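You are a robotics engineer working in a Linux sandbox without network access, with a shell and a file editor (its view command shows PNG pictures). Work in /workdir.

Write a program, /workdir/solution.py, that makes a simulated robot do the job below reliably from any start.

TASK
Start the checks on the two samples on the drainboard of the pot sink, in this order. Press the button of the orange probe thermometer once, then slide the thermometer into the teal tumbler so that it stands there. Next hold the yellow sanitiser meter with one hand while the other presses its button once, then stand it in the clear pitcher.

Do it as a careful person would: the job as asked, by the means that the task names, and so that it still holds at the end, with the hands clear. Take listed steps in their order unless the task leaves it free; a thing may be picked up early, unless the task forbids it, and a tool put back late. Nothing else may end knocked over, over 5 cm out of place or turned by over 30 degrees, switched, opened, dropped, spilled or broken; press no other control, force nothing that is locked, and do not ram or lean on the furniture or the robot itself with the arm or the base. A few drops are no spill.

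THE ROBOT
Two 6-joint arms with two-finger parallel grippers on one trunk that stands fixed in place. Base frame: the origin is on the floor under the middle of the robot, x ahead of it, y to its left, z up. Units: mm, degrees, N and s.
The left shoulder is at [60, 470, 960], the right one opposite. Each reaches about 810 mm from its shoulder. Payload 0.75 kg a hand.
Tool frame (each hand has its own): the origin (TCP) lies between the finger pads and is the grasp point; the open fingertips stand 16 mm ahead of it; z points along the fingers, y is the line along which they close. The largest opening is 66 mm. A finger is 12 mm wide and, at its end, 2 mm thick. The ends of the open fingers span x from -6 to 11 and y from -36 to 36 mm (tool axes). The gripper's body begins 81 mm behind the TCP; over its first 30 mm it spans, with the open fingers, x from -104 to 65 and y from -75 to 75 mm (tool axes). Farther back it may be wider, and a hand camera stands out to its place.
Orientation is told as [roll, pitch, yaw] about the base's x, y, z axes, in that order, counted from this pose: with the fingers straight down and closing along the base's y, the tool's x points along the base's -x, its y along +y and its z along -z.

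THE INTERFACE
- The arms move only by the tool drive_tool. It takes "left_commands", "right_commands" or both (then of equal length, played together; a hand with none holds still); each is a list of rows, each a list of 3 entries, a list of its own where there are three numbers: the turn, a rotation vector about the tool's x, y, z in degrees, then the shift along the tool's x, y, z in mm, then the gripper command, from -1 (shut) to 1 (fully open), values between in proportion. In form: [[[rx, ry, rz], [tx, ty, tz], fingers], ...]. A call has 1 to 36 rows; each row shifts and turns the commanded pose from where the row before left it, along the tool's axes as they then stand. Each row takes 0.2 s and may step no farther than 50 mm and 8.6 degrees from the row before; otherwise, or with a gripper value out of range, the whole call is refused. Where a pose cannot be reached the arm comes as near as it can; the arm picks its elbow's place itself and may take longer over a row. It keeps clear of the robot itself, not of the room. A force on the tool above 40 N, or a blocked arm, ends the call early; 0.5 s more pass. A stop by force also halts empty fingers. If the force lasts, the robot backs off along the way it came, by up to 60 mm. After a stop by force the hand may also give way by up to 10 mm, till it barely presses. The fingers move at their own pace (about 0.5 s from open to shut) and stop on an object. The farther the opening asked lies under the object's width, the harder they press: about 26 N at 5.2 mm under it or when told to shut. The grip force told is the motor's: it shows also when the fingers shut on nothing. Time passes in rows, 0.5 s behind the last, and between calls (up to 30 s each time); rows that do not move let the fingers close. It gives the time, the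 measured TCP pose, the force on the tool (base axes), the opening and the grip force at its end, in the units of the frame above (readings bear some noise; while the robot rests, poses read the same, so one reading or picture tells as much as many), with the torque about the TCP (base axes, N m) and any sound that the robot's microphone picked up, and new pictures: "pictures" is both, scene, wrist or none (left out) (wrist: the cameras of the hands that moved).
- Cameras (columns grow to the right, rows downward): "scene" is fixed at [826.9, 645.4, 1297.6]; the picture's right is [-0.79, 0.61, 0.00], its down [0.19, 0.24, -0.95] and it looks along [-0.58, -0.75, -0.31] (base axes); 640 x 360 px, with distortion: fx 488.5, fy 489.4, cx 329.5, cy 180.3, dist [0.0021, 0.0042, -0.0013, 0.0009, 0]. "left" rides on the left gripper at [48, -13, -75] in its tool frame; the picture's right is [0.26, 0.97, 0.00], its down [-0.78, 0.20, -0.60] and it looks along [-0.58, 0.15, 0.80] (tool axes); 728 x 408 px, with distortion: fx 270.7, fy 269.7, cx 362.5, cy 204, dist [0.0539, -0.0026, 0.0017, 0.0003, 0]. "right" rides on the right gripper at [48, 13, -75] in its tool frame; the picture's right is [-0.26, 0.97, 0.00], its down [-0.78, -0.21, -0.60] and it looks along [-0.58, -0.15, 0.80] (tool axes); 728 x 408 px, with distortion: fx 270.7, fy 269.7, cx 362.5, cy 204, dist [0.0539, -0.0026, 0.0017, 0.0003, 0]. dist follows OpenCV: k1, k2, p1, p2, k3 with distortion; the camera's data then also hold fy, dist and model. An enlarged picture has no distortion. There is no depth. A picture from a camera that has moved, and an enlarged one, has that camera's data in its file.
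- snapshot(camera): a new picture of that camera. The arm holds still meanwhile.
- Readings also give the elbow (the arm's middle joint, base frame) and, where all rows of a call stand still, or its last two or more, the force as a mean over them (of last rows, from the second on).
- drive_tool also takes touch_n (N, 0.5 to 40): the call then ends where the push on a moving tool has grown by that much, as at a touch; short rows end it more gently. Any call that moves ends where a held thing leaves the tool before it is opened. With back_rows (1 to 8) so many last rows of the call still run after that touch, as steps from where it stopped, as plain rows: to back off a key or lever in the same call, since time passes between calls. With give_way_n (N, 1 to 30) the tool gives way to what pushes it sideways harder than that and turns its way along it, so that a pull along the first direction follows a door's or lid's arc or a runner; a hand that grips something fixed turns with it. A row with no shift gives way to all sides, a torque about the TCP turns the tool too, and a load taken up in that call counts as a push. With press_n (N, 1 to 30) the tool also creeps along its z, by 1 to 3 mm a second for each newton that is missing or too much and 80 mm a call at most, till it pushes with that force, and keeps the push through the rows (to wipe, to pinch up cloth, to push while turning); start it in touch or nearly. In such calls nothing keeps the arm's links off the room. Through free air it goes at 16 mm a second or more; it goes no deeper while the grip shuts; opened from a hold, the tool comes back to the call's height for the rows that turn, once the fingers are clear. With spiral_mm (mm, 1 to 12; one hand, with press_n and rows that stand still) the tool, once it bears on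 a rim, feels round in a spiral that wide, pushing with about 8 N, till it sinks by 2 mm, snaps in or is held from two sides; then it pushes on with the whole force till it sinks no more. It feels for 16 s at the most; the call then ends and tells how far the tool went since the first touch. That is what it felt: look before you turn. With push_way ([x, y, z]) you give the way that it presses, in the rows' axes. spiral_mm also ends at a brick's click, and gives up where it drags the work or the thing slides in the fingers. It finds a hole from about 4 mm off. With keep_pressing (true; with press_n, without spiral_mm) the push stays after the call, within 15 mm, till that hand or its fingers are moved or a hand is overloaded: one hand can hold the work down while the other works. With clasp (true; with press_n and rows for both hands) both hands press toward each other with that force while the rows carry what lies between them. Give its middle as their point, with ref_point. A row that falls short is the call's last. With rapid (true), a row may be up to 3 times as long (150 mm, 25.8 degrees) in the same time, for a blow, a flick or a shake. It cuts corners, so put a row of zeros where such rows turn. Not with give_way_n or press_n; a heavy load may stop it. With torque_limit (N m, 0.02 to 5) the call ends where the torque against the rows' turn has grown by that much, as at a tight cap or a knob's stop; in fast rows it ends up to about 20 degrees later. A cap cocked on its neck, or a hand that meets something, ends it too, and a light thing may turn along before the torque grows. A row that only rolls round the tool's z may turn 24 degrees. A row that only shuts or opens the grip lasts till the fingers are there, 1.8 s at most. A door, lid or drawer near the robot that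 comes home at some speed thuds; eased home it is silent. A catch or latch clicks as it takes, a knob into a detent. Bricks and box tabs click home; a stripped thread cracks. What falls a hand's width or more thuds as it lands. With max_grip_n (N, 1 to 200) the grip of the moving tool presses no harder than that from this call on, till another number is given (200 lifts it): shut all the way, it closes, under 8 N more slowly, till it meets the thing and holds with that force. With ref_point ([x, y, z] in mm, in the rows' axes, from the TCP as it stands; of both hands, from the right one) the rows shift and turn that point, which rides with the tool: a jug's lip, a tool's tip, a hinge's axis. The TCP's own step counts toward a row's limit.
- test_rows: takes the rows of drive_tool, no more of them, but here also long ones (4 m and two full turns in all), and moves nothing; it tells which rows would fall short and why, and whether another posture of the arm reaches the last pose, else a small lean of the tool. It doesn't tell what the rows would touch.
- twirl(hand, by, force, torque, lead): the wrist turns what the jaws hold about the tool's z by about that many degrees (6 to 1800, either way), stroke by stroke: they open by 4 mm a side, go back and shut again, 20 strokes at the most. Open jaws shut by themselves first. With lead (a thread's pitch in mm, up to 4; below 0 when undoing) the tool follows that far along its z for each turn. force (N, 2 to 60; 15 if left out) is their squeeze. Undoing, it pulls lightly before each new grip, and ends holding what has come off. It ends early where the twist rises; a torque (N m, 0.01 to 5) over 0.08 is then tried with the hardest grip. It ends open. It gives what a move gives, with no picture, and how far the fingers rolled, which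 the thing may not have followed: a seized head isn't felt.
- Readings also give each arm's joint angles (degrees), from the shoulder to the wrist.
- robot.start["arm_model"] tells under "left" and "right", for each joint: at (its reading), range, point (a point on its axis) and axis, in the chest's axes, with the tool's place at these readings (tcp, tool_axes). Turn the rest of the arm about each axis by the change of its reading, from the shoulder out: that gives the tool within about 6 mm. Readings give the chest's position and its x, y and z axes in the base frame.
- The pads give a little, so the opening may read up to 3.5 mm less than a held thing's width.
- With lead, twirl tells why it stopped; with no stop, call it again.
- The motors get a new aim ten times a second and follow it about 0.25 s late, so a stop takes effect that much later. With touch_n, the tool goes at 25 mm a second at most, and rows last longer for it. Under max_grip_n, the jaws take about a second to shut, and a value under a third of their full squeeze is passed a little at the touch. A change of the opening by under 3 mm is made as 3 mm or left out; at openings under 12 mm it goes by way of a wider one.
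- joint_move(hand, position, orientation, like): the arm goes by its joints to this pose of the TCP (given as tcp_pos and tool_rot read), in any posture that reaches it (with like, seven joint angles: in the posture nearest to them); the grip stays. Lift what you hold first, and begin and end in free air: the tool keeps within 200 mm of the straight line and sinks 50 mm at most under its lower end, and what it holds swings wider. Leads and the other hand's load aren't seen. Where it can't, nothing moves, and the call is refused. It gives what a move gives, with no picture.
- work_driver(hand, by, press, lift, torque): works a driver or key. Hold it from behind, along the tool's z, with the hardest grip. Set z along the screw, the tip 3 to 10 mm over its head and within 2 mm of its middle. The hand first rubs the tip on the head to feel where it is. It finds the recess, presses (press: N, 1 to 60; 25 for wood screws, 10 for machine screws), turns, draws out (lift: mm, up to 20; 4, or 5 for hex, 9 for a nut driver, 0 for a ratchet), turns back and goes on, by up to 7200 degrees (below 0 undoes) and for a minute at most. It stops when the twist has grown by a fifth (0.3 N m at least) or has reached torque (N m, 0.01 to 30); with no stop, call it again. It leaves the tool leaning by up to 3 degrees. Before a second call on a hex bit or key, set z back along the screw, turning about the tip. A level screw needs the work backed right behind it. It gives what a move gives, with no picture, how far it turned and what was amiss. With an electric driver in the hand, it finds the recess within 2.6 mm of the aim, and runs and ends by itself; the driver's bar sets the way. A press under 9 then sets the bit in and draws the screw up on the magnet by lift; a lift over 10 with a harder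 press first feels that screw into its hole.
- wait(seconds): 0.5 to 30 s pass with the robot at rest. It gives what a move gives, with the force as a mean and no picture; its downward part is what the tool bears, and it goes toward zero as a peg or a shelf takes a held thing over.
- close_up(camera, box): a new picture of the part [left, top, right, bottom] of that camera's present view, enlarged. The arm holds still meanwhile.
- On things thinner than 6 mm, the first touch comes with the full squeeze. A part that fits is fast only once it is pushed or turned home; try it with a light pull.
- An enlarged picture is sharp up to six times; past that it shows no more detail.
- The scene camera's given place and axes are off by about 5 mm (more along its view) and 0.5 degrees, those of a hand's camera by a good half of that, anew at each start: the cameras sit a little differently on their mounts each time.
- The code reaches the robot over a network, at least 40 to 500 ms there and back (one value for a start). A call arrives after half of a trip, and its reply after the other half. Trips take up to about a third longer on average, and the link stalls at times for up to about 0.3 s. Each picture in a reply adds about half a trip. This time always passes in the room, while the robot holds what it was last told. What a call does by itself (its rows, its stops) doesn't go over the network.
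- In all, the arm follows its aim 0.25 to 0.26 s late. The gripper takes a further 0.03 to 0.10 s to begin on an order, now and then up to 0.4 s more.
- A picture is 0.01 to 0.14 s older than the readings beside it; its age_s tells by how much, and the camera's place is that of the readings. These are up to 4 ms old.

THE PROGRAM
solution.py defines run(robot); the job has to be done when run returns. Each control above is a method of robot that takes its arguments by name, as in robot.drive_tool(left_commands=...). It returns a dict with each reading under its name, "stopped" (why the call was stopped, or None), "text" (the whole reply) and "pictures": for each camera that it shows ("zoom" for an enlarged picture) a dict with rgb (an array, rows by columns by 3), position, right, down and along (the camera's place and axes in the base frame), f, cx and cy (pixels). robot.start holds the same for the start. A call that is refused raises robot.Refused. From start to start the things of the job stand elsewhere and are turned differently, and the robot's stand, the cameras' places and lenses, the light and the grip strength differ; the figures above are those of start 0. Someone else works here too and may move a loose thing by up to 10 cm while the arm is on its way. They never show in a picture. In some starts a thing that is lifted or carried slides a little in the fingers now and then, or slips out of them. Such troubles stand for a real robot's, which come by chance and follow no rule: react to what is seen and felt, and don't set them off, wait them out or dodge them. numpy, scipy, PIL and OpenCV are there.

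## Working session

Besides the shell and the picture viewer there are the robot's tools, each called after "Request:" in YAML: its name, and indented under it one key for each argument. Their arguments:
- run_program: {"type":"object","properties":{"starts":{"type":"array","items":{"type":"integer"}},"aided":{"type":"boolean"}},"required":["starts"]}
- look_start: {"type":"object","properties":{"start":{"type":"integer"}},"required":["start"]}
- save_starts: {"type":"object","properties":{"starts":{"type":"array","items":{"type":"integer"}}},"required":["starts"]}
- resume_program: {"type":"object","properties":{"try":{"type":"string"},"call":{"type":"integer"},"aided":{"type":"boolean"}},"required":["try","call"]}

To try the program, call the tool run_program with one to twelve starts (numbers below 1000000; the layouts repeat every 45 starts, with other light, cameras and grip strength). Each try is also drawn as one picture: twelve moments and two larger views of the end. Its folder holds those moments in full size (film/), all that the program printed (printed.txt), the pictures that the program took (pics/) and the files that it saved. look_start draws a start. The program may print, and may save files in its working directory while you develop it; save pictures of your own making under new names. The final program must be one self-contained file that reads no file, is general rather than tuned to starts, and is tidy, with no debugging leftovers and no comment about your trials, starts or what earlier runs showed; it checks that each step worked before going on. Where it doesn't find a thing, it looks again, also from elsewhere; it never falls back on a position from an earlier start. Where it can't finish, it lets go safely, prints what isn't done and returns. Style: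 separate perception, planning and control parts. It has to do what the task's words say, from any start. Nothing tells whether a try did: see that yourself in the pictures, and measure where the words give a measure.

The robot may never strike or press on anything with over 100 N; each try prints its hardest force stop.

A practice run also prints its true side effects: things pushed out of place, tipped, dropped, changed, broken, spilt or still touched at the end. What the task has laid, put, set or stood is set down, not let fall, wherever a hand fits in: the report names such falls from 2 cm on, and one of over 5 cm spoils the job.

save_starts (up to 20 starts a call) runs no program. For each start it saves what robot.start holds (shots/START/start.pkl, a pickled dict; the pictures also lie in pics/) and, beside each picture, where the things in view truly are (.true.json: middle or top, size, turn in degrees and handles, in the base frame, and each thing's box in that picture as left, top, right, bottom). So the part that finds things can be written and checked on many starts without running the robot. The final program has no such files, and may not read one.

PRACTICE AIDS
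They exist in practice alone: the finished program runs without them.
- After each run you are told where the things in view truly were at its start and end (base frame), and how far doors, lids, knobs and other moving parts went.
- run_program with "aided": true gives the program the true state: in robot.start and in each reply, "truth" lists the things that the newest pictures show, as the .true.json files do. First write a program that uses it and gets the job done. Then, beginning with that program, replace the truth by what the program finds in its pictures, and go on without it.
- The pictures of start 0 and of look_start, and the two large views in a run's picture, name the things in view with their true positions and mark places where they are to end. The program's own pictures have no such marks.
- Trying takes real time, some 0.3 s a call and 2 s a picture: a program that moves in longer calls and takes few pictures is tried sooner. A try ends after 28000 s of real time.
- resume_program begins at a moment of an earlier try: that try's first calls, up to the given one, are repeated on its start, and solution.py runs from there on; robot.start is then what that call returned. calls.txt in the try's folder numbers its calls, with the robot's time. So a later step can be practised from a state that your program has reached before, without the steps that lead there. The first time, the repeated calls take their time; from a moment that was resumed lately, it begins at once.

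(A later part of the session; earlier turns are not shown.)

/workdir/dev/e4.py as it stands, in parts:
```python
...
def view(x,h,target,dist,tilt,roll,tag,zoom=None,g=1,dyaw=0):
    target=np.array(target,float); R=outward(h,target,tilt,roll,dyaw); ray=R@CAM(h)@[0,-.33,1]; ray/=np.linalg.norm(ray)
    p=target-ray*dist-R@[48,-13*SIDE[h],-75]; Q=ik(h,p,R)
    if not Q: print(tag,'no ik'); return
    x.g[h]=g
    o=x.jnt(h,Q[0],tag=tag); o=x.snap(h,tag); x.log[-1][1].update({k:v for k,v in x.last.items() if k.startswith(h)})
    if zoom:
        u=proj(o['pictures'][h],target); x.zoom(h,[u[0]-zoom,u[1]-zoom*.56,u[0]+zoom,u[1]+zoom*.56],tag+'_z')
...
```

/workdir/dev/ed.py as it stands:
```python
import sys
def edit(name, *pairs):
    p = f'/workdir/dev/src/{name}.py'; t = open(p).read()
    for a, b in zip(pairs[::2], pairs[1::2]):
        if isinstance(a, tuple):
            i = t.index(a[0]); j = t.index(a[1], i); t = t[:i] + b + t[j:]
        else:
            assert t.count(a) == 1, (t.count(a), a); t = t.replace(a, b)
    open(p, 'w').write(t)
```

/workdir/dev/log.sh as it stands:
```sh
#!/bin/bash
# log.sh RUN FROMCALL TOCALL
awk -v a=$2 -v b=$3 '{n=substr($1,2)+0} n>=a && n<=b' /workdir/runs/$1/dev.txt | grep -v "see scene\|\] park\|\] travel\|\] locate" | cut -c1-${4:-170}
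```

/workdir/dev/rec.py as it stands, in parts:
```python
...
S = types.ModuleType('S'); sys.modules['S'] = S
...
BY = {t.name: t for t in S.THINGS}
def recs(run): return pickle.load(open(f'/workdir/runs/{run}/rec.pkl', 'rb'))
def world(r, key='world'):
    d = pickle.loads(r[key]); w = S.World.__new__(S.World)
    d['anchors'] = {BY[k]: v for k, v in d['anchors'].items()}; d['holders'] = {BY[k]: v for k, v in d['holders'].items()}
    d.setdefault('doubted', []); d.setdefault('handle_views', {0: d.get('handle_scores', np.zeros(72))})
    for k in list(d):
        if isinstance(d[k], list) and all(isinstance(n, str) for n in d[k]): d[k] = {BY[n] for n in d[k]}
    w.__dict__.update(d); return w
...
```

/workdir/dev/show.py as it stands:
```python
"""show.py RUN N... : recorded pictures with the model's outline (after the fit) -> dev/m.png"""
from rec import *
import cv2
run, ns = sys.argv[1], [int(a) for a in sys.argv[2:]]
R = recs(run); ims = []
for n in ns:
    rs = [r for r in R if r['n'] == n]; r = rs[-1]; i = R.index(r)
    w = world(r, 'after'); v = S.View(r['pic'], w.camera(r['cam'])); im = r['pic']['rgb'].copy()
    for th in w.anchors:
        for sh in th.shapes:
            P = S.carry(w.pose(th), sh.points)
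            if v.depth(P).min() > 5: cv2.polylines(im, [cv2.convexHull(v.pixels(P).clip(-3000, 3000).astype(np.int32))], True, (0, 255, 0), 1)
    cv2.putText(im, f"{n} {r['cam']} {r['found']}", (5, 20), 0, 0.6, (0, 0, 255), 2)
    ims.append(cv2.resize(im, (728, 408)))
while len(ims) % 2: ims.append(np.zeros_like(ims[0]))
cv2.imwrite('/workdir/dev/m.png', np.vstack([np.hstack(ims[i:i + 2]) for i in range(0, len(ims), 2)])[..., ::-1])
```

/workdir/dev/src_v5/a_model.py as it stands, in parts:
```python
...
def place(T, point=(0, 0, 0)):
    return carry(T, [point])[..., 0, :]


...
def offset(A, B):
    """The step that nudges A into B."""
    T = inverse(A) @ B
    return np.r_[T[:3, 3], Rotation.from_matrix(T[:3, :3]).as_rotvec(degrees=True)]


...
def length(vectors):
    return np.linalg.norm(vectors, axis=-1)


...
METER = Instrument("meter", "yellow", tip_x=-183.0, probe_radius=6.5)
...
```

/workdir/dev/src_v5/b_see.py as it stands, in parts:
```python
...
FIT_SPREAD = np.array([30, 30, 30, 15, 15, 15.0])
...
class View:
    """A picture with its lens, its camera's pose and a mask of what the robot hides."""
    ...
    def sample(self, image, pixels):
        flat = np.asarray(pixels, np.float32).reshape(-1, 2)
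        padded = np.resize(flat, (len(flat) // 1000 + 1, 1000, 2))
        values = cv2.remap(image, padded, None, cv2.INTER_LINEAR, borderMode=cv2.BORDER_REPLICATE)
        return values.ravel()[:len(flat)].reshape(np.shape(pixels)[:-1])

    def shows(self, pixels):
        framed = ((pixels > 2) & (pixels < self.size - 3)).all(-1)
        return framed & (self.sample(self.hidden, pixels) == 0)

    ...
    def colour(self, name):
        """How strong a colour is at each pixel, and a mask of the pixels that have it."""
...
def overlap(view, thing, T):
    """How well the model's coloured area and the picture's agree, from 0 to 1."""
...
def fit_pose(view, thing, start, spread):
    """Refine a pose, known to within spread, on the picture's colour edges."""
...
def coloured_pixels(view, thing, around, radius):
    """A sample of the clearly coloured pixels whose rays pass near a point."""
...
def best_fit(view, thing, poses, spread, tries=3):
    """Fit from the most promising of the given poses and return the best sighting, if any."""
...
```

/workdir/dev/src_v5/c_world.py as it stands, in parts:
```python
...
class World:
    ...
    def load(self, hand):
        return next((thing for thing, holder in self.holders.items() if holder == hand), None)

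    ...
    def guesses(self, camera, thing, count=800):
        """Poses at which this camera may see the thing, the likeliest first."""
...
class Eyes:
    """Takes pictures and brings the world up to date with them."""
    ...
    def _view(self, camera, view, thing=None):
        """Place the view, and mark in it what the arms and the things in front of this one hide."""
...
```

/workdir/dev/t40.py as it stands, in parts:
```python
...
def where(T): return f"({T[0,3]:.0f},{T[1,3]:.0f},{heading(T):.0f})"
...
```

```bash
cd /workdir; dev/log.sh 036_start150 86 102 170; cd dev; python3 show.py 036_start150 93 94 101 152
```

```text
[86 159]   see left thermometer True  (q0.85 d[ -8  -1 -10   3   7   1] ok) err [-5.1 -2.4 -0.3] [-4.5 -2.  -0.9]
[86 159] next_step
[87 167]   drive l 36 [ 301.5  334.3 1193.8] q [ 22 -25  91  10  92 -45] F 8 w 54.3   
[88 170]   drive l 10 [ 291.   350.7 1214.2] q [ 13 -27  90  19  96 -37] F 9 w 54.3   
[89 171]   drive l 2 [ 290.8  350.7 1214.6] q [ 13 -27  90  19  96 -37] F 9 w 66.1   
[91 171] press meter
[91 171]   choose right 14.8 tip[-42.    0.   -2.7] b30 s8 w0 A
[91 171]   choose left 1.7 tip[-160.    -1.    -3.9] b-21 s-15 w0 B
[91 171]   choose right 3.5 tip[-7.9  1.7  6.9] b13 s0 w-30 A
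[91 171] drag meter
[91 171]   choose left 1.7 tip[-160.    -1.    -3.9] b-21 s-15 w0 B
[92 180]   drive l 2 [ 290.4  350.9 1217.2] q [ 13 -27  90  19  96 -37] F 12 w 54.0   
[93 184]   drive l 20 [395.9 182.8 999.4] q [ 29  16  84  26  82 -63] F 16 w 54.0   
[94 184]   see left meter False  err [-4.2 -1.8 -0. ] [-3.5 -2.3 -0. ]
[94 184] TROUBLE the left hand does not see the meter
[94 184] next_step
[95 189]   drive l 19 [ 291.1  349.6 1213.3] q [ 14 -27  90  18  96 -36] F 13 w 54.0   
[96 190]   drive l 2 [ 289.3  351.  1212.5] q [ 14 -27  90  18  96 -36] F 15 w 66.1   
[98 190] press meter
[98 190]   choose right 14.8 tip[-42.    0.   -2.7] b30 s8 w0 A
[98 190]   choose left 1.8 tip[-160.    0.   -4.] b-40 s0 w0 B
[98 190]   choose right 3.5 tip[-7.9  1.7  6.9] b13 s0 w-30 A
[98 190] drag meter
[98 190]   choose left 1.8 tip[-160.    0.   -4.] b-40 s0 w0 B
[99 198]   drive l 2 [ 288.7  351.  1212. ] q [ 14 -27  90  18  96 -36] F 5 w 54.0   
[100 203]   drive l 19 [380.5 202.7 992.2] q [ 23   2 111  46  57 -89] F 6 w 54.0   
[101 203]   see left meter False  err [-4.3 -1.7 -0. ] [-3.6 -2.2 -0. ]
[101 203] TROUBLE the left hand does not see the meter
[101 203] next_step
[102 208]   drive l 20 [ 291.5  350.  1212.9] q [ 14 -27  90  18  96 -36] F 10 w 54.0   Traceback (most recent call last):
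  File "/workdir/dev/show.py", line 7, in <module>
    rs = [r for r in R if r['n'] == n]; r = rs[-1]; i = R.index(r)
                                            ~~^^^^
IndexError: list index out of range
```

View /workdir/dev/m.png

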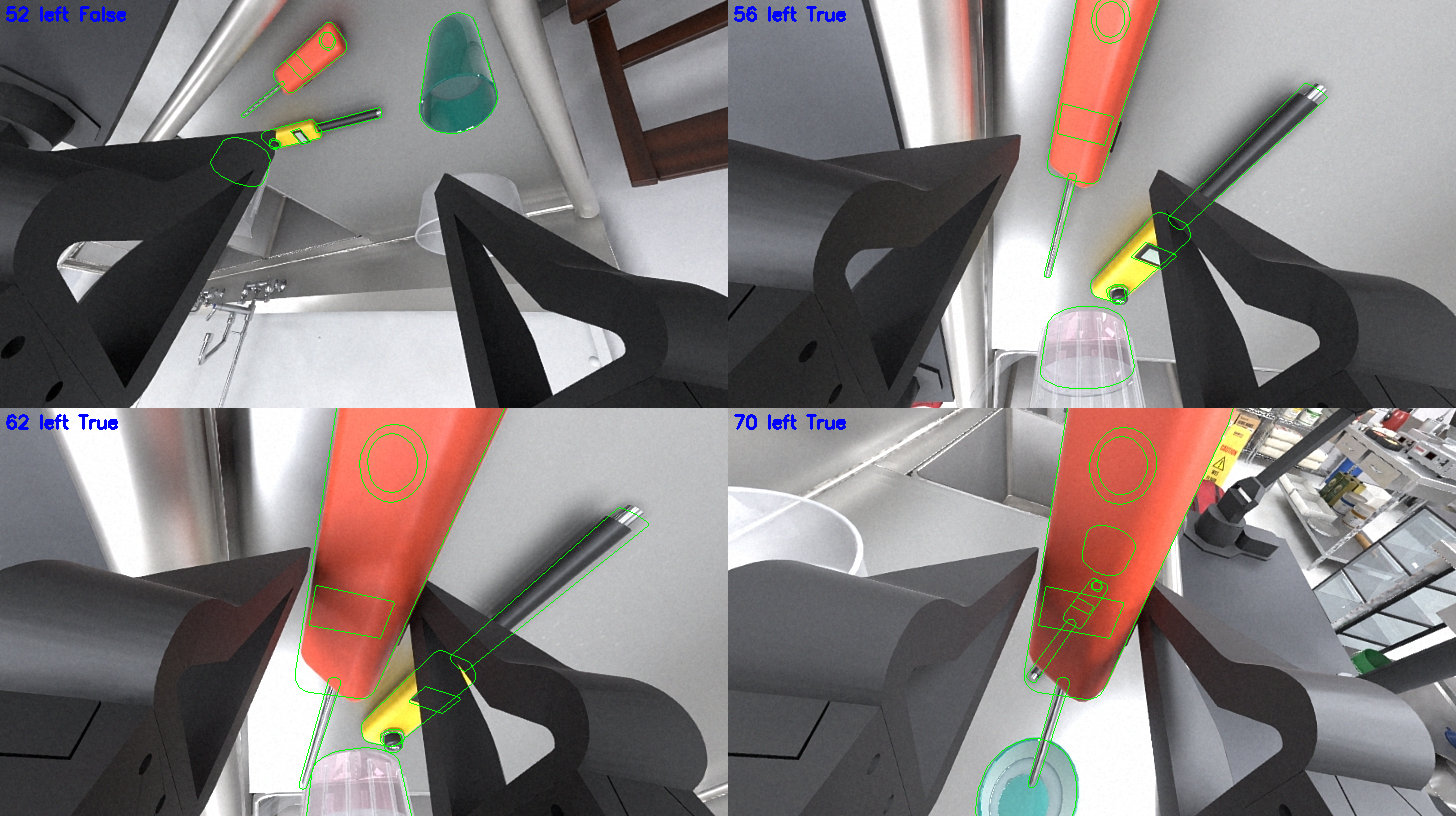

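```bash
cd /workdir/dev; python3 show.py 036_start150 94 101 108 152; cat src/b_see.py | sed -n 1,330p
```

```text
# ======================================================================================
# Perception
# ======================================================================================

SEARCH_AREA = np.array([(180.0, -620.0), (820.0, 520.0)])
HANDLE_YAWS = np.arange(0.0, 360, 5)
FIT_SPREAD = np.array([30, 30, 30, 15, 15, 15.0])
COLOUR_LEVEL = {"orange": 35.0, "yellow": 35.0, "teal": 10.0, "pink": 2.2}


class View:
    """A picture with its lens, its camera's pose and a mask of what the robot hides."""

    def __init__(self, picture, camera_pose):
        self.rgb, self.pose = picture["rgb"], camera_pose
        self.focal = np.array([picture["f"], picture.get("fy", picture["f"])])
        self.centre = np.array([picture["cx"], picture["cy"]])
        self.distortion = np.array(picture.get("dist", np.zeros(5)), float)
        self.size = np.array(self.rgb.shape[1::-1])
        self.hidden = np.zeros(self.rgb.shape[:2], np.uint8)
        self._colours = {}

    def depth(self, points):
        return (points - place(self.pose)) @ self.pose[:3, Z]

    def scale(self, point):
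        """Pixels per mm at a point."""
        return self.focal[0] / max(self.depth(point), 20.0)

    def pixels(self, points):
        local = (points - place(self.pose)) @ self.pose[:3, :3]
        plain = local[..., :2] / np.maximum(local[..., Z:], 5.0)
        x, y = np.moveaxis(plain.clip(-1.6, 1.6), -1, 0)
        k1, k2, p1, p2, _ = self.distortion
        r2 = x * x + y * y
        radial = k1 * r2 + k2 * r2 * r2
        bent = np.stack([x * radial + 2 * p1 * x * y + p2 * (r2 + 2 * x * x),
                         y * radial + 2 * p2 * x * y + p1 * (r2 + 2 * y * y)], -1)
        return (plain + bent) * self.focal + self.centre

    def rays(self, pixels):
        plain = (np.asarray(pixels, float).reshape(-1, 1, 2) - self.centre) / self.focal
        plain = cv2.undistortPoints(plain, np.eye(3), self.distortion).reshape(-1, 2)
        return np.c_[plain, np.ones(len(plain))] @ self.pose[:3, :3].T

    def on_level(self, pixels, z):
        """Where the rays through the pixels meet the height z (far off if they never do)."""
        rays, origin = self.rays(pixels), place(self.pose)
        return origin + rays * ((z - origin[Z]) / np.minimum(rays[:, Z], -1e-3))[:, None]

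    def sample(self, image, pixels):
        flat = np.asarray(pixels, np.float32).reshape(-1, 2)
        padded = np.resize(flat, (len(flat) // 1000 + 1, 1000, 2))
        values = cv2.remap(image, padded, None, cv2.INTER_LINEAR, borderMode=cv2.BORDER_REPLICATE)
        return values.ravel()[:len(flat)].reshape(np.shape(pixels)[:-1])

    def shows(self, pixels):
        framed = ((pixels > 2) & (pixels < self.size - 3)).all(-1)
        return framed & (self.sample(self.hidden, pixels) == 0)

    def paint(self, mask, points, value=1):
        corners = np.clip(self.pixels(points), -30000, 30000).astype(np.float32)
        cv2.fillConvexPoly(mask, np.round(cv2.convexHull(corners) * 8).astype(np.int32), value, shift=3)

    def hide_hull(self, points):
        if self.depth(points).max() > 10:
            self.paint(self.hidden, points)

    def hide_fingers(self, tool, opening):
        for hull in finger_hulls(opening):
            self.hide_hull(carry(tool, hull))

    def hide_balls(self, centres, radii):
        rim = ring(1, 0, count=12) @ self.pose[:3, :3].T
        for centre, radius in zip(centres, radii):
            if self.depth(centre) > radius:
                self.hide_hull(centre + rim * radius)

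    def reveal(self, colour):
        """Take what has this colour, and its edges, out of the mask."""
        self.hidden[cv2.dilate(self.colour(colour)[1], np.ones((11, 11), np.uint8)) > 0] = 0

    @cached_property
    def balanced(self):
        """The picture with its colour cast taken out; the steel around is taken as grey."""
        image = cv2.GaussianBlur(self.rgb.astype(np.float32), (0, 0), 0.8)
        some = image[::4, ::4].reshape(-1, 3)
        tint = some / (some.mean(1, keepdims=True) + 1e-3)
        greyish = (some.mean(1) > 50) & (some.max(1) < 248) & (abs(tint - 1).max(1) < 0.2)
        return image / np.median(tint[greyish], 0) if greyish.sum() > 50 else image

    @cached_property
    def lightness(self):
        return np.log(self.balanced.max(2) + 20)

    @cached_property
    def grain(self):
        """The cosine and sine of twice the angle of the lightness' slope, faded where it is unclear."""
        down, right = np.gradient(self.lightness)
        xx, xy, yy = (cv2.GaussianBlur(a, (0, 0), 1.0) for a in (right * right, right * down, down * down))
        return (xx - yy) / (xx + yy + 1e-5), 2 * xy / (xx + yy + 1e-5)

    def darkening(self, pixels, steps, contrast=0.15):
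        """How clearly the picture grows darker in these steps across the pixels, from -1 to 1."""
        fall = self.sample(self.lightness, pixels - steps) - self.sample(self.lightness, pixels + steps)
        return np.tanh(fall / contrast)

    def lined(self, pixels, steps):
        """How clearly the edges at the pixels run across these steps, from -1 to 1."""
        angles = 2 * np.arctan2(steps[..., Y], steps[..., X])
        cosines, sines = (self.sample(image, pixels) for image in self.grain)
        return cosines * np.cos(angles) + sines * np.sin(angles)

    def clear_edge(self, pixels, steps):
        """The evidence that these steps lead out of clear plastic, which is lighter than its
        background or at least has an outline."""
        return (self.lined(pixels, steps) + self.darkening(pixels, steps, 0.04)) / 2 - 0.1

    def colour(self, name):
        """How strong a colour is at each pixel, and a mask of the pixels that have it."""
        if name not in self._colours:
            image = cv2.GaussianBlur(self.balanced, (0, 0), 1.2) if name == "pink" else self.balanced
            r, g, b = cv2.split(image)
            if name == "orange":
                strength = r - g
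                member = (strength > 0.25 * r) & (abs(g - b) < 0.6 * strength)
            elif name == "yellow":
                strength = np.minimum(r, 1.15 * g) - b
                member = (strength > 0.3 * g) & (r > 0.9 * g) & (g - b > r - g)
            elif name == "teal":
                strength = np.minimum(g - r, 0.3 * g)
                member = (strength > 0.15 * g) & (b > r + 0.3 * strength) & (b < g + 0.4 * strength)
            else:
                tint = 100 * np.minimum((r + b) / 2 - g, 2.5 * (b - g)) / (g + 20)
                member = (tint < 20) & (r < 1.45 * g) & (g > 45)
                strength = np.clip(tint, 0, 5) * member
            self._colours[name] = strength, (member & (strength > COLOUR_LEVEL[name])).astype(np.uint8)
        return self._colours[name]


@dataclass
class Sighting:
    """A thing's pose as one picture shows it; the covariance is in the thing's own axes."""
    pose: np.ndarray
    covariance: np.ndarray
    quality: float


def clearest(sightings, least=0.0):
    """The best of the sightings, if any is better than least."""
    return max((s for s in sightings if s and s.quality > least), key=lambda s: s.quality, default=None)


# --- Fitting a model's outlines to the edges in a picture ---

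def shows_face(view, T):
    """Whether the side of an instrument with the button is turned toward the camera."""
    return place(inverse(T), place(view.pose))[..., Z] > BODY[Z] + 5


def outline(view, thing, T):
    """Model points on the thing's colour edges, and normals that point out of the colour."""
    images = [view.pixels(carry(T, s.points)).astype(np.float32) for s in thing.shapes]
    orders = [cv2.convexHull(image, returnPoints=False).ravel() for image in images]
    hulls = [image[order] for image, order in zip(images, orders)]
    points, normals = [], []
    for index, (shape, order, hull) in enumerate(zip(thing.shapes, orders, hulls)):
        if shape.colour == 0 or (shape.colour < 0 and not shows_face(view, T)):
            continue
        sides = np.roll(hull, -1, 0) - hull
        ends = np.cumsum(length(sides) + 1e-6)
        along = np.linspace(0, ends[-1], shape.samples, endpoint=False)
        side = np.searchsorted(ends, along, side="right")
        share = (1 - (ends[side] - along) / (length(sides[side]) + 1e-6))[:, None]
        pixels = hull[side] + share * sides[side]
        keep = np.ones(len(pixels), bool)
        for other, other_hull in enumerate(hulls):
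            if other != index:
                inside = np.array([cv2.pointPolygonTest(other_hull, (float(u), float(v)), True)
                                   for u, v in pixels])
                keep &= inside > 2.5 if other == 0 else inside < -1.5
        corners = shape.points[order]
        points.append((corners[side] * (1 - share) + np.roll(corners, -1, 0)[side] * share)[keep])
        normal = sides[side][:, ::-1] * (1, -1) * shape.colour
        normals.append((normal / (length(normal)[:, None] + 1e-6))[keep])
    return np.concatenate(points), np.concatenate(normals)


def find_edges(view, image, pixels, normals, reach):
    """The place and size of the steepest fall of the image along each normal, within reach."""
    steps = np.arange(-np.ceil(reach) - 1.5, np.ceil(reach) + 1.6, 0.5)
    values = view.sample(image, pixels[:, None] + steps[:, None] * normals[:, None])
    fall, steps = values[:, :-6] - values[:, 6:], steps[3:-3]
    best = np.clip((fall * (1 - 0.3 * (steps / steps[-1]) ** 2)).argmax(1), 1, len(steps) - 2)
    before, peak, after = (fall[np.arange(len(fall)), best + k] for k in (-1, 0, 1))
    fraction = np.clip((before - after) / np.minimum(before - 2 * peak + after, -1e-6), -2, 2) / 4
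    return pixels + (steps[best] + fraction)[:, None] * normals, peak


def robust_step(misses, slopes, tolerance, prior_miss, prior_spread):
    """One reweighted least-squares step, and the information matrix that goes with it."""
    weights = 1 / (1 + (misses / tolerance) ** 2) / (3 * max(tolerance, 0.5)) ** 2
    information = slopes.T * weights @ slopes + np.diag(1 / prior_spread ** 2)
    pull = slopes.T @ (weights * misses) + prior_miss / prior_spread ** 2
    return -np.linalg.solve(information, pull), information


def overlap(view, thing, T):
    """How well the model's coloured area and the picture's agree, from 0 to 1."""
    member = view.colour(thing.colour)[1] > 0
    model = np.zeros_like(view.hidden)
    view.paint(model, carry(T, thing.shapes[0].points))
    margin = 2 * int(5 * view.scale(place(T))) + 3
    near = cv2.dilate(model, np.ones((margin, margin), np.uint8)) > 0
    if shows_face(view, T):
        for shape in thing.shapes:
            if shape.colour < 0:
                view.paint(model, carry(T, shape.points), 0)
    known = near & (member | (view.hidden == 0))
    return (known & member & (model > 0)).sum() / max((known & (member | (model > 0))).sum(), 1)


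def fit_pose(view, thing, start, spread):
    """Refine a pose, known to within spread, on the picture's colour edges."""
    strength = view.colour(thing.colour)[0]
    T, scale = start, view.scale(place(start))
    blur = 2.0 if thing is PITCHER else 1.0
    for reach in (10, 7, 4, 3, 2, 2):
        points, normals = outline(view, thing, T)
        pixels = view.pixels(carry(T, points))
        shown = view.shows(pixels) & view.shows(pixels + 2 * normals)
        if shown.sum() < 25:
            return None
        points, normals, pixels = points[shown], normals[shown], pixels[shown]
        edges, fall = find_edges(view, strength, pixels, normals, max(3, blur * reach * scale))
        good = fall > max(0.25 * np.percentile(fall, 80), 0.2 * COLOUR_LEVEL[thing.colour])
        good &= view.shows(edges + 2 * normals)
        if good.sum() < 20:
            return None
        tolerance = blur * max(0.5, reach * scale / 5)

        def misses(step):
            return ((view.pixels(carry(nudge(T, step), points[good])) - edges[good]) * normals[good]).sum(1)

        for _ in range(2):
            step, information = robust_step(misses(np.zeros(6)), jacobian(misses, 6), tolerance,
                                            offset(start, T), spread)
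            T = nudge(T, step)
    support = (abs(misses(np.zeros(6))) < 2.5 * tolerance).sum() / len(points)
    return Sighting(T, np.linalg.inv(information) + model_doubt(view, thing, T),
                    support * overlap(view, thing, T))


def model_doubt(view, thing, T):
    """The part of a fit's covariance that comes from the model and not from the pixels."""
    sight = place(inverse(T), place(view.pose))
    range_share, across, angle = {PITCHER: (0.06, 2.5, 8.0), TUMBLER: (0.02, 1.0, 2.5)}.get(
        thing, (0.008, 0.5, 1.2))
    pixel = 1 / view.scale(place(T))
    covariance = np.diag(np.repeat([np.hypot(across, pixel / 2), np.hypot(angle, pixel)], 3) ** 2)
    covariance[:3, :3] += np.outer(sight, sight) * (range_share ** 2 + (0.012 * pixel) ** 2)
    if isinstance(thing, Instrument) and abs(sight[X]) > 0.94 * length(sight):
        # Seen end-on, an instrument can swing about its near end with little change to the picture.
        lever = np.sign(sight[X]) * np.radians(BODY[X])
        swings = 7 * np.array([(0, 0, lever, 0, 1, 0), (0, -lever, 0, 0, 0, 1)])
        covariance += swings.T @ swings
    return covariance


def fit_camera_shift(view, hand):
    """How far a hand's camera sits off its given mount, from the outline of the open fingers.
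    The view's pose is that mount in the tool frame."""
    lines = finger_outlines(hand)
    share = np.linspace(0.12, 0.88, 8)[:, None, None, None]
    points = (lines[:, :-1] + share * np.diff(lines, axis=1)).reshape(-1, 3)
    ahead = (lines[:, :-1] + (share + 0.02) * np.diff(lines, axis=1)).reshape(-1, 3)
    normals = (view.pixels(ahead) - view.pixels(points))[:, ::-1] * (1, -1)
    normals /= length(normals)[:, None]
    moved = np.zeros(3)
    for reach in (24, 16, 10, 6, 3, 3):
        edges, fall = find_edges(view, -view.lightness, view.pixels(points - moved), normals, reach)
        good = fall > 0.25

        def misses(step):
            return ((view.pixels(points[good] - moved - step) - edges[good]) * normals[good]).sum(1)

        for _ in range(3):
            moved = moved + robust_step(misses(np.zeros(3)), jacobian(misses, 3), reach / 5,
                                        moved, np.full(3, 20.0))[0]
    return moved, (abs(misses(np.zeros(3))) < 1).sum() / len(points)


# --- Searching ---

def coloured_at(view, thing, poses, points):
    """For each pose, the share of the model points that show the thing's colour; a hidden
    point counts half."""
    pixels = view.pixels(carry(poses, points))
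    framed = ((pixels > 0) & (pixels < view.size - 1)).all(-1)
    member = view.sample(view.colour(thing.colour)[1], pixels) * framed
    return np.where((member == 0) & ~view.shows(pixels), 0.5, member).mean(-1)


def likeness(view, thing, poses, pixels):
    """A quick score for each pose: does the model explain these coloured pixels, and no more?"""
    if isinstance(thing, Vessel):
        (low_radius, low), (high_radius, high) = thing.coloured
        levels = np.linspace(low, high, 5)
        radii = np.linspace(low_radius, high_radius, 5)
        spots = np.array([view.on_level(pixels, BOARD_Z + z)[:, :2] for z in levels])
        apart = length(spots - place(poses)[:, None, None, :2])
        explained = (apart < radii[:, None] + 3).any(1).mean(-1)
        points = np.concatenate([ring(0.8 * r, z, count=8) for r, z in zip(radii, levels)])
        return explained + coloured_at(view, thing, poses, points)
    back = inverse(poses)
    origin = place(back, place(view.pose))[:, None]
    rays = view.rays(pixels) @ np.swapaxes(back[:, :3, :3], 1, 2) + 1e-9
    ends = np.stack([(-BODY - origin) / rays, (BODY - origin) / rays])
    explained = (ends.min(0).max(-1) < ends.max(0).min(-1)).mean(-1)
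    plain = [(x, y, 9) for x in (-52, -42, -8, 4, 16, 53) for y in (-11, 0, 11)]
    patches = [(DISPLAY_X + x, y, 12) for x in (-5, 5) for y in (-9, 9)] + [KEY_TOP, (35, 0, 17)] * 2
    patched = np.where(shows_face(view, poses), 1 - coloured_at(view, thing, poses, patches), 0.4)
    return explained + coloured_at(view, thing, poses, plain) + 0.5 * patched


def coloured_pixels(view, thing, around, radius):
    """A sample of the clearly coloured pixels whose rays pass near a point."""
    strength, member = view.colour(thing.colour)
    pixels = np.argwhere(member)[:, ::-1]
    if len(pixels) < 20:
```

View /workdir/dev/m.png

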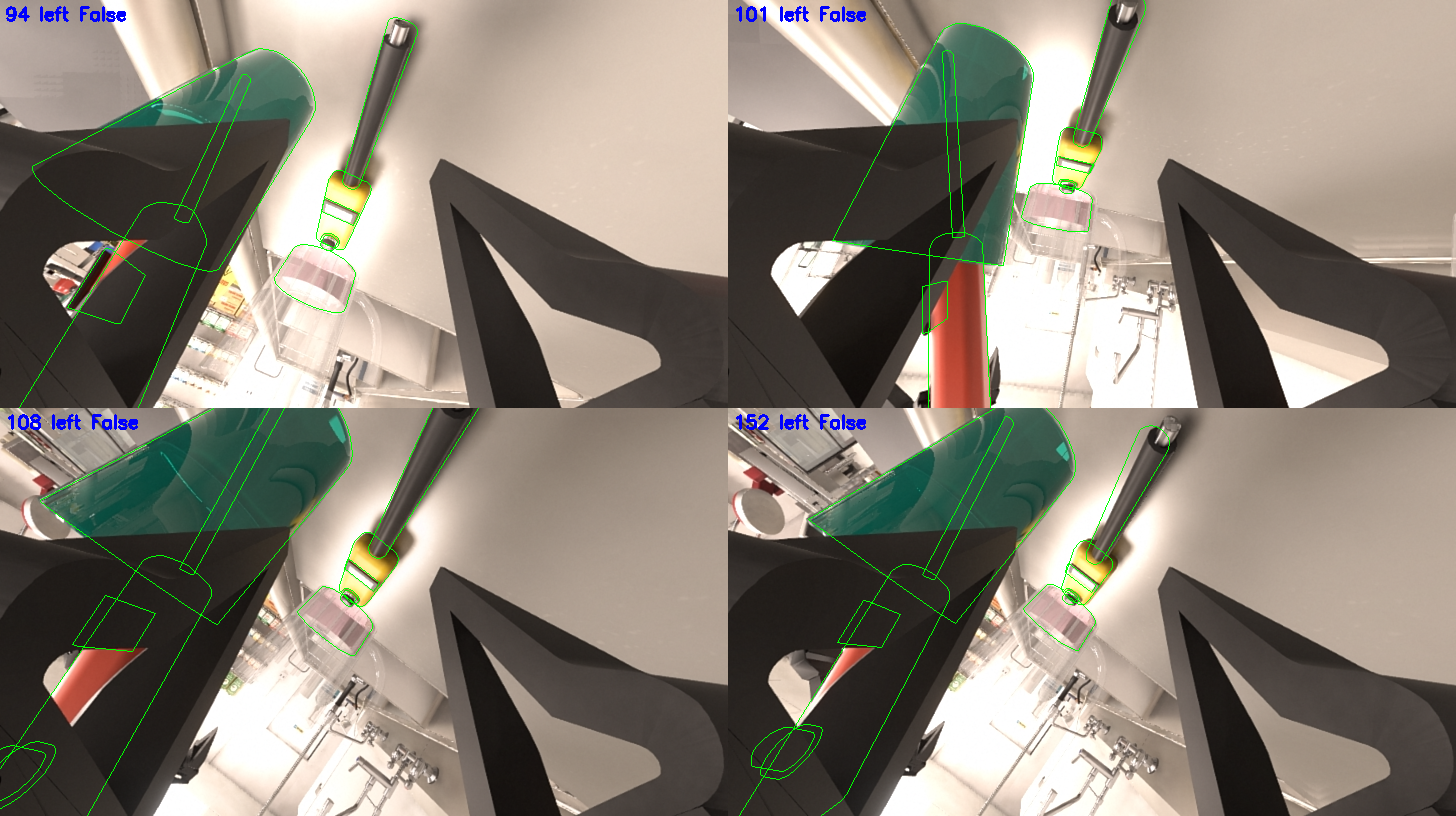

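```bash
cd /workdir/dev; cat src/b_see.py | sed -n 330,400p; cat > t79.py <<'EOF'
from rec import *
from S import *
import cv2
R = recs('036_start150'); ims = []
for n in (94, 101, 108, 152):
    r = [r for r in R if r['n'] == n][-1]; w = world(r); e = Eyes(None, w); v = View(r['pic'], np.eye(4)); e._view('left', v, METER)
    g = w.guesses('left', METER); s = best_fit(v, METER, g, FIT_SPREAD); f = fit_pose(v, METER, g[0], FIT_SPREAD)
    print(n, s and s.quality, f and (f.quality, offset(g[0], f.pose), overlap(v, METER, f.pose)), len(coloured_pixels(v, METER, place(g[0]), 100)))
    im = v.rgb.copy(); im[v.hidden > 0] //= 3; im[v.colour('yellow')[1] > 0] = (255, 0, 255); ims.append(im)
cv2.imwrite('m.png', np.vstack([np.hstack(ims[:2]), np.hstack(ims[2:])])[..., ::-1])
EOF
python3 t79.py
```

```text
    if len(pixels) < 20:
        return None
    pixels = pixels[::len(pixels) // 3000 + 1]
    rays = view.rays(pixels)
    pixels = pixels[length(np.cross(rays / length(rays)[:, None], around - place(view.pose))) < radius]
    if len(pixels) < 20:
        return None
    values = strength[pixels[:, 1], pixels[:, 0]]
    pixels = pixels[values > 0.45 * np.percentile(values, 90)]
    return pixels[np.linspace(0, len(pixels) - 1, 90).astype(int)]


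def best_fit(view, thing, poses, spread, tries=3):
    """Fit from the most promising of the given poses and return the best sighting, if any."""
    pixels = coloured_pixels(view, thing, place(poses).mean(0), 100)
    if pixels is None:
        return None
    scores, sightings = likeness(view, thing, poses, pixels), []
    probes = np.array([(-60, 0, 0), (60, 0, 0), (0, 0, 25)]) * isinstance(thing, Instrument)
    for _ in range(tries):
        start = poses[scores.argmax()]
        sightings.append(fit_pose(view, thing, start, spread))
        if sightings[-1] and sightings[-1].quality > 0.8:
            break
        scores[length(carry(poses, probes) - carry(start, probes)).max(-1) < 20] = -1
    return clearest(sightings, 0.3 if thing is PITCHER else 0.45)


def resting_poses(thing, point, rolls):
    """Poses in which a thing may rest on the board near a point."""
    if isinstance(thing, Vessel):
        x, y = grid(range(-48, 49, 6), range(-48, 49, 6))
        return shift(point[X] + x, point[Y] + y, BOARD_Z)
    yaw, x, y = grid(range(0, 360, 10), range(-48, 49, 8), range(-16, 17, 8))
    frames = shift(point[X], point[Y], BOARD_Z) @ turn(Z, yaw) @ shift(x, y)
    return np.concatenate([frames @ thing.lying(roll) for roll in rolls])


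def find_in_vessel(view, thing, vessel, T):
    """Search for an instrument that stands in the vessel at T."""
    facing, lean, roll = grid(range(0, 360, 15), range(8, 41, 8), range(0, 360, 45))
    poses = T @ thing.standing(facing, vessel.coloured[0][0] - 8, VESSEL_FLOOR, lean) @ turn(X, roll)
    return best_fit(view, thing, poses, FIT_SPREAD)


def find_on_board(view, thing, rolls=(0,)):
    """Search the whole picture for a thing that rests on the board, rolled by one of rolls."""
    stats, centres = cv2.connectedComponentsWithStats(view.colour(thing.colour)[1])[2:]
    height = np.mean([z for _, z in thing.coloured]) if isinstance(thing, Vessel) else 16
    spread = np.array([30, 30, 20, 5, 5, 20 if isinstance(thing, Instrument) else 1], float)
    seeds, best = [], None
    for blob in 1 + np.argsort(-stats[1:, cv2.CC_STAT_AREA])[:12]:
        point = view.on_level(centres[blob], BOARD_Z + height)[0]
        area = stats[blob, cv2.CC_STAT_AREA] / view.scale(point) ** 2
        in_area = ((point[:2] > SEARCH_AREA[0]) & (point[:2] < SEARCH_AREA[1])).all()
        if not in_area or not 400 < area < 30000 or any(length(point - s) < 45 for s in seeds):
            continue
        seeds.append(point)
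        found = best_fit(view, thing, resting_poses(thing, point, rolls), spread)
        best = clearest([best, found])
        if len(seeds) == 4 or (best and best.quality > 0.75):
            break
    return best


# --- Colourless things: the probes, the pitcher's handle, the tub and the board's rims ---

def tube_edge(view, lines, radius, evidence):
    """For each line of points, the mean evidence for the left outline of a tube along it.
    There is none where the tube is hidden or seen end-on."""
    sight, along = lines - place(view.pose), np.gradient(lines, axis=-2)
94 None (np.float64(0.21071583924349882), array([ 7.1, -1.3, -2.8, -3.7,  0.8,  0.2]), np.float64(0.34657210401891253)) 90
101 None (np.float64(0.34546941538114445), array([ 3.3,  1. , -2.4,  1.1, -0.3,  0.4]), np.float64(0.4853022739877981)) 90
108 None (np.float64(0.38371871217454934), array([ 2. , -0.1, -0.8,  2.1,  0.2,  0.1]), np.float64(0.5347569286687869)) 90
152 None (np.float64(0.3647213915382302), array([-7. ,  2.2,  0.1,  1.1, -0.3, -0.2]), np.float64(0.49698299506308286)) 90
```

View /workdir/dev/m.png

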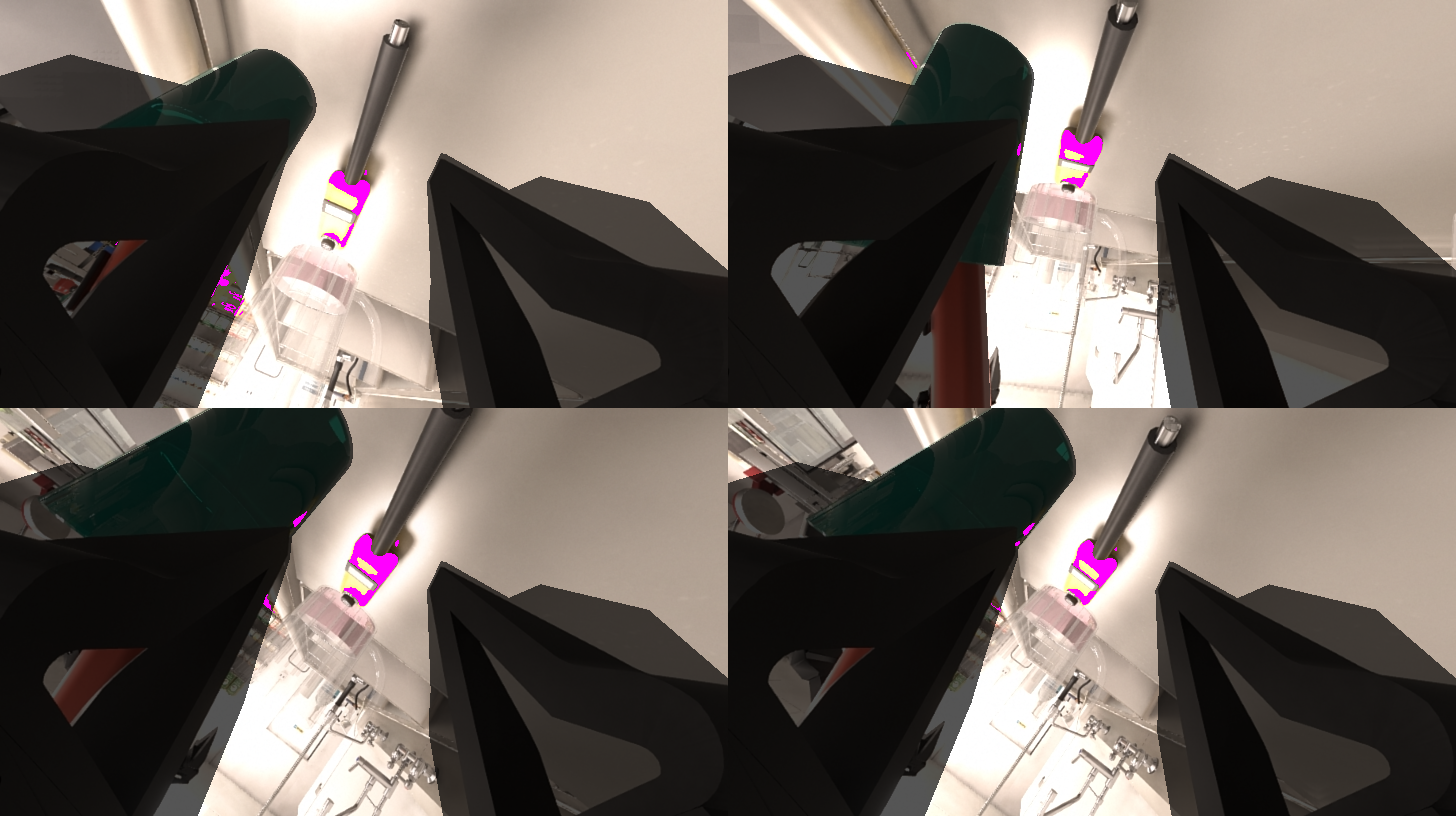

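```bash
cd /workdir/dev; cat > t80.py <<'EOF'
from rec import *
from S import *
import cv2
R = recs('036_start150')
r = [r for r in R if r['n'] == 94][-1]; v = View(r['pic'], np.eye(4)); im = v.rgb
print((cv2.GaussianBlur(im.astype(np.float32), (0, 0), 0.8) / v.balanced)[0, 0] * 100)
for y in (185, 197, 225, 232):
    print(y, ' '.join('/'.join(map(str, im[y, x])) for x in range(300, 400, 7)))
cv2.imwrite('m.png', cv2.resize(im[150:270, 270:420, ::-1], None, fx=5, fy=5, interpolation=cv2.INTER_NEAREST))
EOF
python3 t80.py; cat t75.py | head -40; wc -l fuzz1.txt; grep -c FAIL fuzz1.txt;  grep '!' fuzz1.txt | cut -c1-420 | head
```

```text
[109.5  99.4  91.1]
185 254/253/252 254/254/254 255/255/255 255/255/255 253/253/176 255/243/124 244/197/72 132/107/72 101/74/28 121/90/29 137/115/87 255/246/231 255/255/253 255/253/239 254/234/216
197 255/255/255 255/255/255 255/255/255 254/254/254 255/254/161 255/255/198 254/254/199 255/255/183 255/255/138 251/203/62 255/255/251 255/255/255 255/255/254 254/253/238 255/238/222
225 255/254/255 255/255/254 254/255/254 253/253/213 254/254/238 255/255/235 255/255/235 255/252/153 255/255/242 254/254/255 255/255/255 255/255/255 255/255/244 255/242/226 248/228/210
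232 254/254/255 255/255/255 254/254/254 255/255/211 255/255/166 255/255/169 255/255/219 252/232/113 255/254/254 254/255/254 255/255/254 255/255/255 255/250/235 253/234/216 243/222/204
from rec import *
import glob
rows=[]
for f in sorted(glob.glob('/workdir/runs/02[78]*/rec.pkl')+glob.glob('/workdir/runs/03[0-9]*/rec.pkl')):
    run=f.split('/')[-2]
    for r in recs(run):
        if r['cam']=='scene' or r['thing'] not in ('thermometer','meter') or not r['found'] or not r['truth']: continue
        n={'thermometer':'probe thermometer','meter':'sanitiser meter'}[r['thing']]; T={t['name']:t for t in r['truth']}
        if n not in T or n+' on key' not in T: continue
        w=world(r,'after'); th=S.THERMOMETER if r['thing']=='thermometer' else S.METER
        if th in w.flat: continue
        P=w.pose(th); v=np.array(T[n+' on key']['centre'],float)-T[n]['centre']
        e=S.place(P,(35,0,18))-S.place(P,(-57.5 if th is S.THERMOMETER else -61.5,0,0))
        ang=np.degrees(np.arccos(np.clip(v@e/S.length(v)/S.length(e),-1,1)))
        s=S.place(S.inverse(P),S.place(w.camera(r['cam']))); el=np.degrees(np.arccos(abs(s[0])/S.length(s)))
        rows.append((el,ang,S.length(s),w.holders[th]==r['cam'],run,r['n']))
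A=np.array([r[:4] for r in rows],float)
for lo,hi in ((0,12),(12,16),(16,20),(20,25),(25,30),(30,40),(40,60),(60,91)):
    for held in (1,0):
        m=(A[:,0]>=lo)&(A[:,0]<hi)&(A[:,3]==held)
        if m.sum(): print(lo,hi,'held' if held else 'free',m.sum(),np.percentile(A[m,1],[50,90,100]).round(1))
print([(round(r[0]),round(r[1]),r[4],r[5]) for r in rows if r[1]>6])
192 fuzz1.txt
1
115 FAIL (512,233,0) (593,126,68) (469,-47,-79) (548,-221,0) P l4.2 t55 !no hand gets at the thermometer! !no hand gets at the thermometer! !no hand gets at the thermometer! 11s
```

View /workdir/dev/m.png

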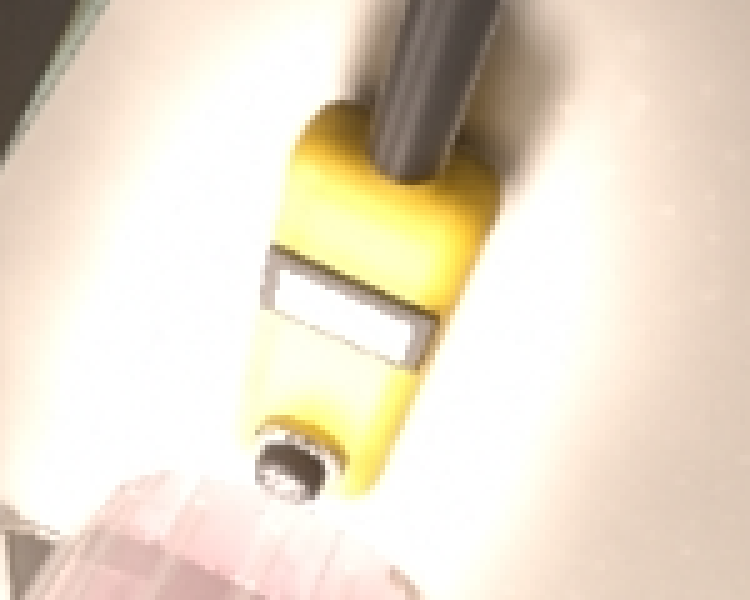

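```bash
cd /workdir/dev; cat > t81.py <<'EOF'
"""refit all recorded instrument views with the current sources; save qualities"""
from rec import *
from S import *
import os
from multiprocessing import Pool
def one(run):
    out = {}
    for i, r in enumerate(recs(run)):
        th = BY[r['thing']]; w = world(r)
        if th not in w.anchors: continue
        if r['cam'] == 'scene' and r['pic'].get('dist') is None: continue
        if not isinstance(th, Instrument) and i % 3: continue
        e = Eyes(None, w); v = View(r['pic'], np.eye(4)); e._view(r['cam'], v, th)
        spread = FIT_SPREAD * ((1, 1, 1, 0.4, 0.4, 0.05) if isinstance(th, Vessel) else 1)
        s = best_fit(v, th, w.guesses(r['cam'], th, 300), spread)
        out[run, r['n'], r['cam'], th.name] = (s.quality, s.pose) if s else (0, None)
    return out
if __name__ == '__main__':
    runs = sorted(d.split('/')[-2] for d in glob.glob('/workdir/runs/03[2-9]*/rec.pkl'))
    res = {}
    for o in Pool(2).imap_unordered(one, runs): res.update(o)
    pickle.dump(res, open(sys.argv[1], 'wb')); print(len(res))
EOF
export OMP_NUM_THREADS=1 OPENBLAS_NUM_THREADS=1; sleep 100; wc -l fuzz1.txt; time python3 t81.py q_old.pkl
```

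```text
210 fuzz1.txt
3531
real	2m30.309s
user	4m46.019s
sys	0m6.136s
```

```bash
cd /workdir/dev; cat > /tmp/e.py <<'EOF'
from ed import edit
edit('b_see', '''        """The picture with its colour cast taken out; the steel around is taken as grey."""
''', '''        """The picture with its colour cast taken out; the steel around is taken as grey, and
        white stays white."""
''', '''        return image / np.median(tint[greyish], 0) if greyish.sum() > 50 else image
''', '''        cast = np.median(tint[greyish], 0) if greyish.sum() > 50 else np.ones(3, np.float32)
        return np.minimum(image / cast, 255 / cast.max())

    @cached_property
    def glare(self):
        """A mask of the pixels that are too bright to keep their colour."""
        return (self.rgb[..., :2].min(2) > 245).astype(np.uint8)
''', '''                member = (strength > 0.3 * g) & (r > 0.9 * g) & (g - b > r - g)
''', '''                member = (strength > 0.3 * g * (1 - self.glare)) & (r > 0.9 * g) & (g - b > r - g)
''', '''    known = near & (member | (view.hidden == 0))
''', '''    known = near & (member | (view.hidden + view.glare == 0))
''', '''    """For each pose, the share of the model points that show the thing's colour; a hidden
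    point counts half."""
''', '''    """For each pose, the share of the model points that show the thing's colour; one that is
    hidden or in glare counts half."""
''', '''    return np.where((member == 0) & ~view.shows(pixels), 0.5, member).mean(-1)
''', '''    unknown = ~view.shows(pixels) | (view.sample(view.glare, pixels) > 0)
    return np.where((member == 0) & unknown, 0.5, member).mean(-1)
''')
EOF
PYTHONPATH=. python3 /tmp/e.py; export OMP_NUM_THREADS=1 OPENBLAS_NUM_THREADS=1; python3 t79.py; python3 t81.py q_new.pkl; cat > t82.py <<'EOF'
from rec import *
A, B = (pickle.load(open(f, 'rb')) for f in sys.argv[1:3])
for th in BY:
    for scene in (0, 1):
        ks = [k for k in A if k in B and k[3] == th and (k[2] == 'scene') == scene]; a, b = (np.array([D[k][0] for k in ks]) for D in (A, B))
        both = [k for k in ks if A[k][0] and B[k][0]]; d = np.array([S.length(S.offset(A[k][1], B[k][1])[:3]) for k in both])
        print(th, 'scene' if scene else 'hand', len(ks), 'miss', (a == 0).sum(), (b == 0).sum(), 'weak', ((a > 0) & (a < .6)).sum(), ((b > 0) & (b < .6)).sum(), 'mean %.3f %.3f' % (a.mean(), b.mean()), 'd', np.percentile(d, [50, 99, 100]))
print('lost', [(k, round(A[k][0], 2)) for k in A if k in B and A[k][0] and not B[k][0]])
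print('won', [(k[0][4:], k[1], k[2][0], k[3][:3], round(float(B[k][0]), 2)) for k in A if k in B and B[k][0] and not A[k][0]])
print('still', [(k[0][9:], k[1], k[2][0], k[3][:3]) for k in A if k in B and not B[k][0] and k[2] != 'scene' and k[3] in ('meter', 'thermometer') and k[1] > 15])
EOF
python3 t82.py q_old.pkl q_new.pkl
```

```text
94 None (np.float64(0.4183957519474139), array([ 6.4, -2. , -0.7, -3.6, -2.1, -0.6]), np.float64(0.7860768672951414)) 90
101 0.5471063561988672 (np.float64(0.5632676273857103), array([ 8.3,  1.6, -3.7, -0.8,  0.8,  0.7]), np.float64(0.7721196690006366)) 90
108 0.5305213082259663 (np.float64(0.5168919722497523), array([ 7.1, -0.1, -2.1, -0.6,  0.6,  0.3]), np.float64(0.6947472745292369)) 90
152 0.6136246786632391 (np.float64(0.6056092843326886), array([ 3.4,  1.9, -2.6, -0.5,  0.6, -0.1]), np.float64(0.781431334622824)) 90
3531
tumbler hand 99 miss 6 6 weak 3 3 mean 0.803 0.803 d [0.  1.3 8. ]
tumbler scene 220 miss 10 9 weak 16 16 mean 0.763 0.771 d [ 0.  24.6 47.6]
thermometer hand 764 miss 27 27 weak 5 5 mean 0.832 0.832 d [0.  0.2 2.7]
thermometer scene 575 miss 27 27 weak 14 13 mean 0.813 0.813 d [ 0.   6.4 14.9]
meter hand 983 miss 66 63 weak 22 24 mean 0.801 0.806 d [0.  1.  3.9]
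meter scene 570 miss 49 49 weak 20 19 mean 0.709 0.711 d [ 0.  15.9 29. ]
pitcher hand 116 miss 50 50 weak 5 4 mean 0.488 0.489 d [ 0.   7.8 12.1]
pitcher scene 204 miss 7 7 weak 19 18 mean 0.761 0.765 d [ 0.  27.6 31.3]
lost [(('034_start121', 161, 'right', 'meter'), np.float64(0.71))]
won [('start119', 90, 's', 'tum', 0.62), ('start150', 101, 'l', 'met', 0.57), ('start150', 108, 'l', 'met', 0.52), ('start150', 122, 'l', 'met', 0.59), ('start150', 152, 'l', 'met', 0.61)]
still [('90', 18, 'r', 'met'), ('90', 27, 'l', 'the'), ('90', 35, 'l', 'met'), ('90', 38, 'r', 'met'), ('92', 21, 'l', 'the'), ('95', 55, 'l', 'the'), ('95', 136, 'r', 'met'), ('96', 64, 'l', 'met'), ('98', 20, 'l', 'the'), ('98', 53, 'l', 'the'), ('104', 35, 'l', 'met'), ('104', 38, 'r', 'met'), ('104', 73, 'r', 'the'), ('107', 18, 'r', 'the'), ('107', 25, 'r', 'the'), ('107', 138, 'r', 'met'), ('108', 17, 'r', 'met'), ('108', 24, 'r', 'the'), ('108', 37, 'l', 'the'), ('108', 185, 'r', 'met'), ('110', 68, 'l', 'met'), ('111', 87, 'r', 'met'), ('95', 82, 'l', 'met'), ('113', 18, 'r', 'the'), ('113', 18, 'r', 'met'), ('113', 52, 'l', 'the'), ('117', 29, 'l', 'the'), ('117', 29, 'l', 'met'), ('117', 32, 'r', 'met'), ('118', 20, 'l', 'the'), ('120', 43, 'l', 'the'), ('121', 44, 'r', 'the'), ('121', 161, 'r', 'met'), ('123', 75, 'r', 'met'), ('113', 41, 'l', 'the'), ('113', 103, 'r', 'met'), ('135', 21, 'l', 'the'), ('135', 29, 'l', 'met'), ('135', 32, 'r', 'met'), ('137', 21, 'l', 'the'), ('137', 29, 'l', 'the'), ('137', 29, 'l', 'met'), ('138', 93, 'r', 'met'), ('138', 96, 'r', 'met'), ('144', 52, 'r', 'the'), ('147', 92, 'r', 'met'), ('149', 43, 'r', 'the'), ('149', 50, 'l', 'the'), ('150', 94, 'l', 'met'), ('150', 115, 'l', 'met'), ('150', 137, 'l', 'met'), ('150', 149, 'l', 'met'), ('150', 167, 'l', 'met'),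 ('150', 177, 'l', 'met'), ('150', 180, 'l', 'met')]
```

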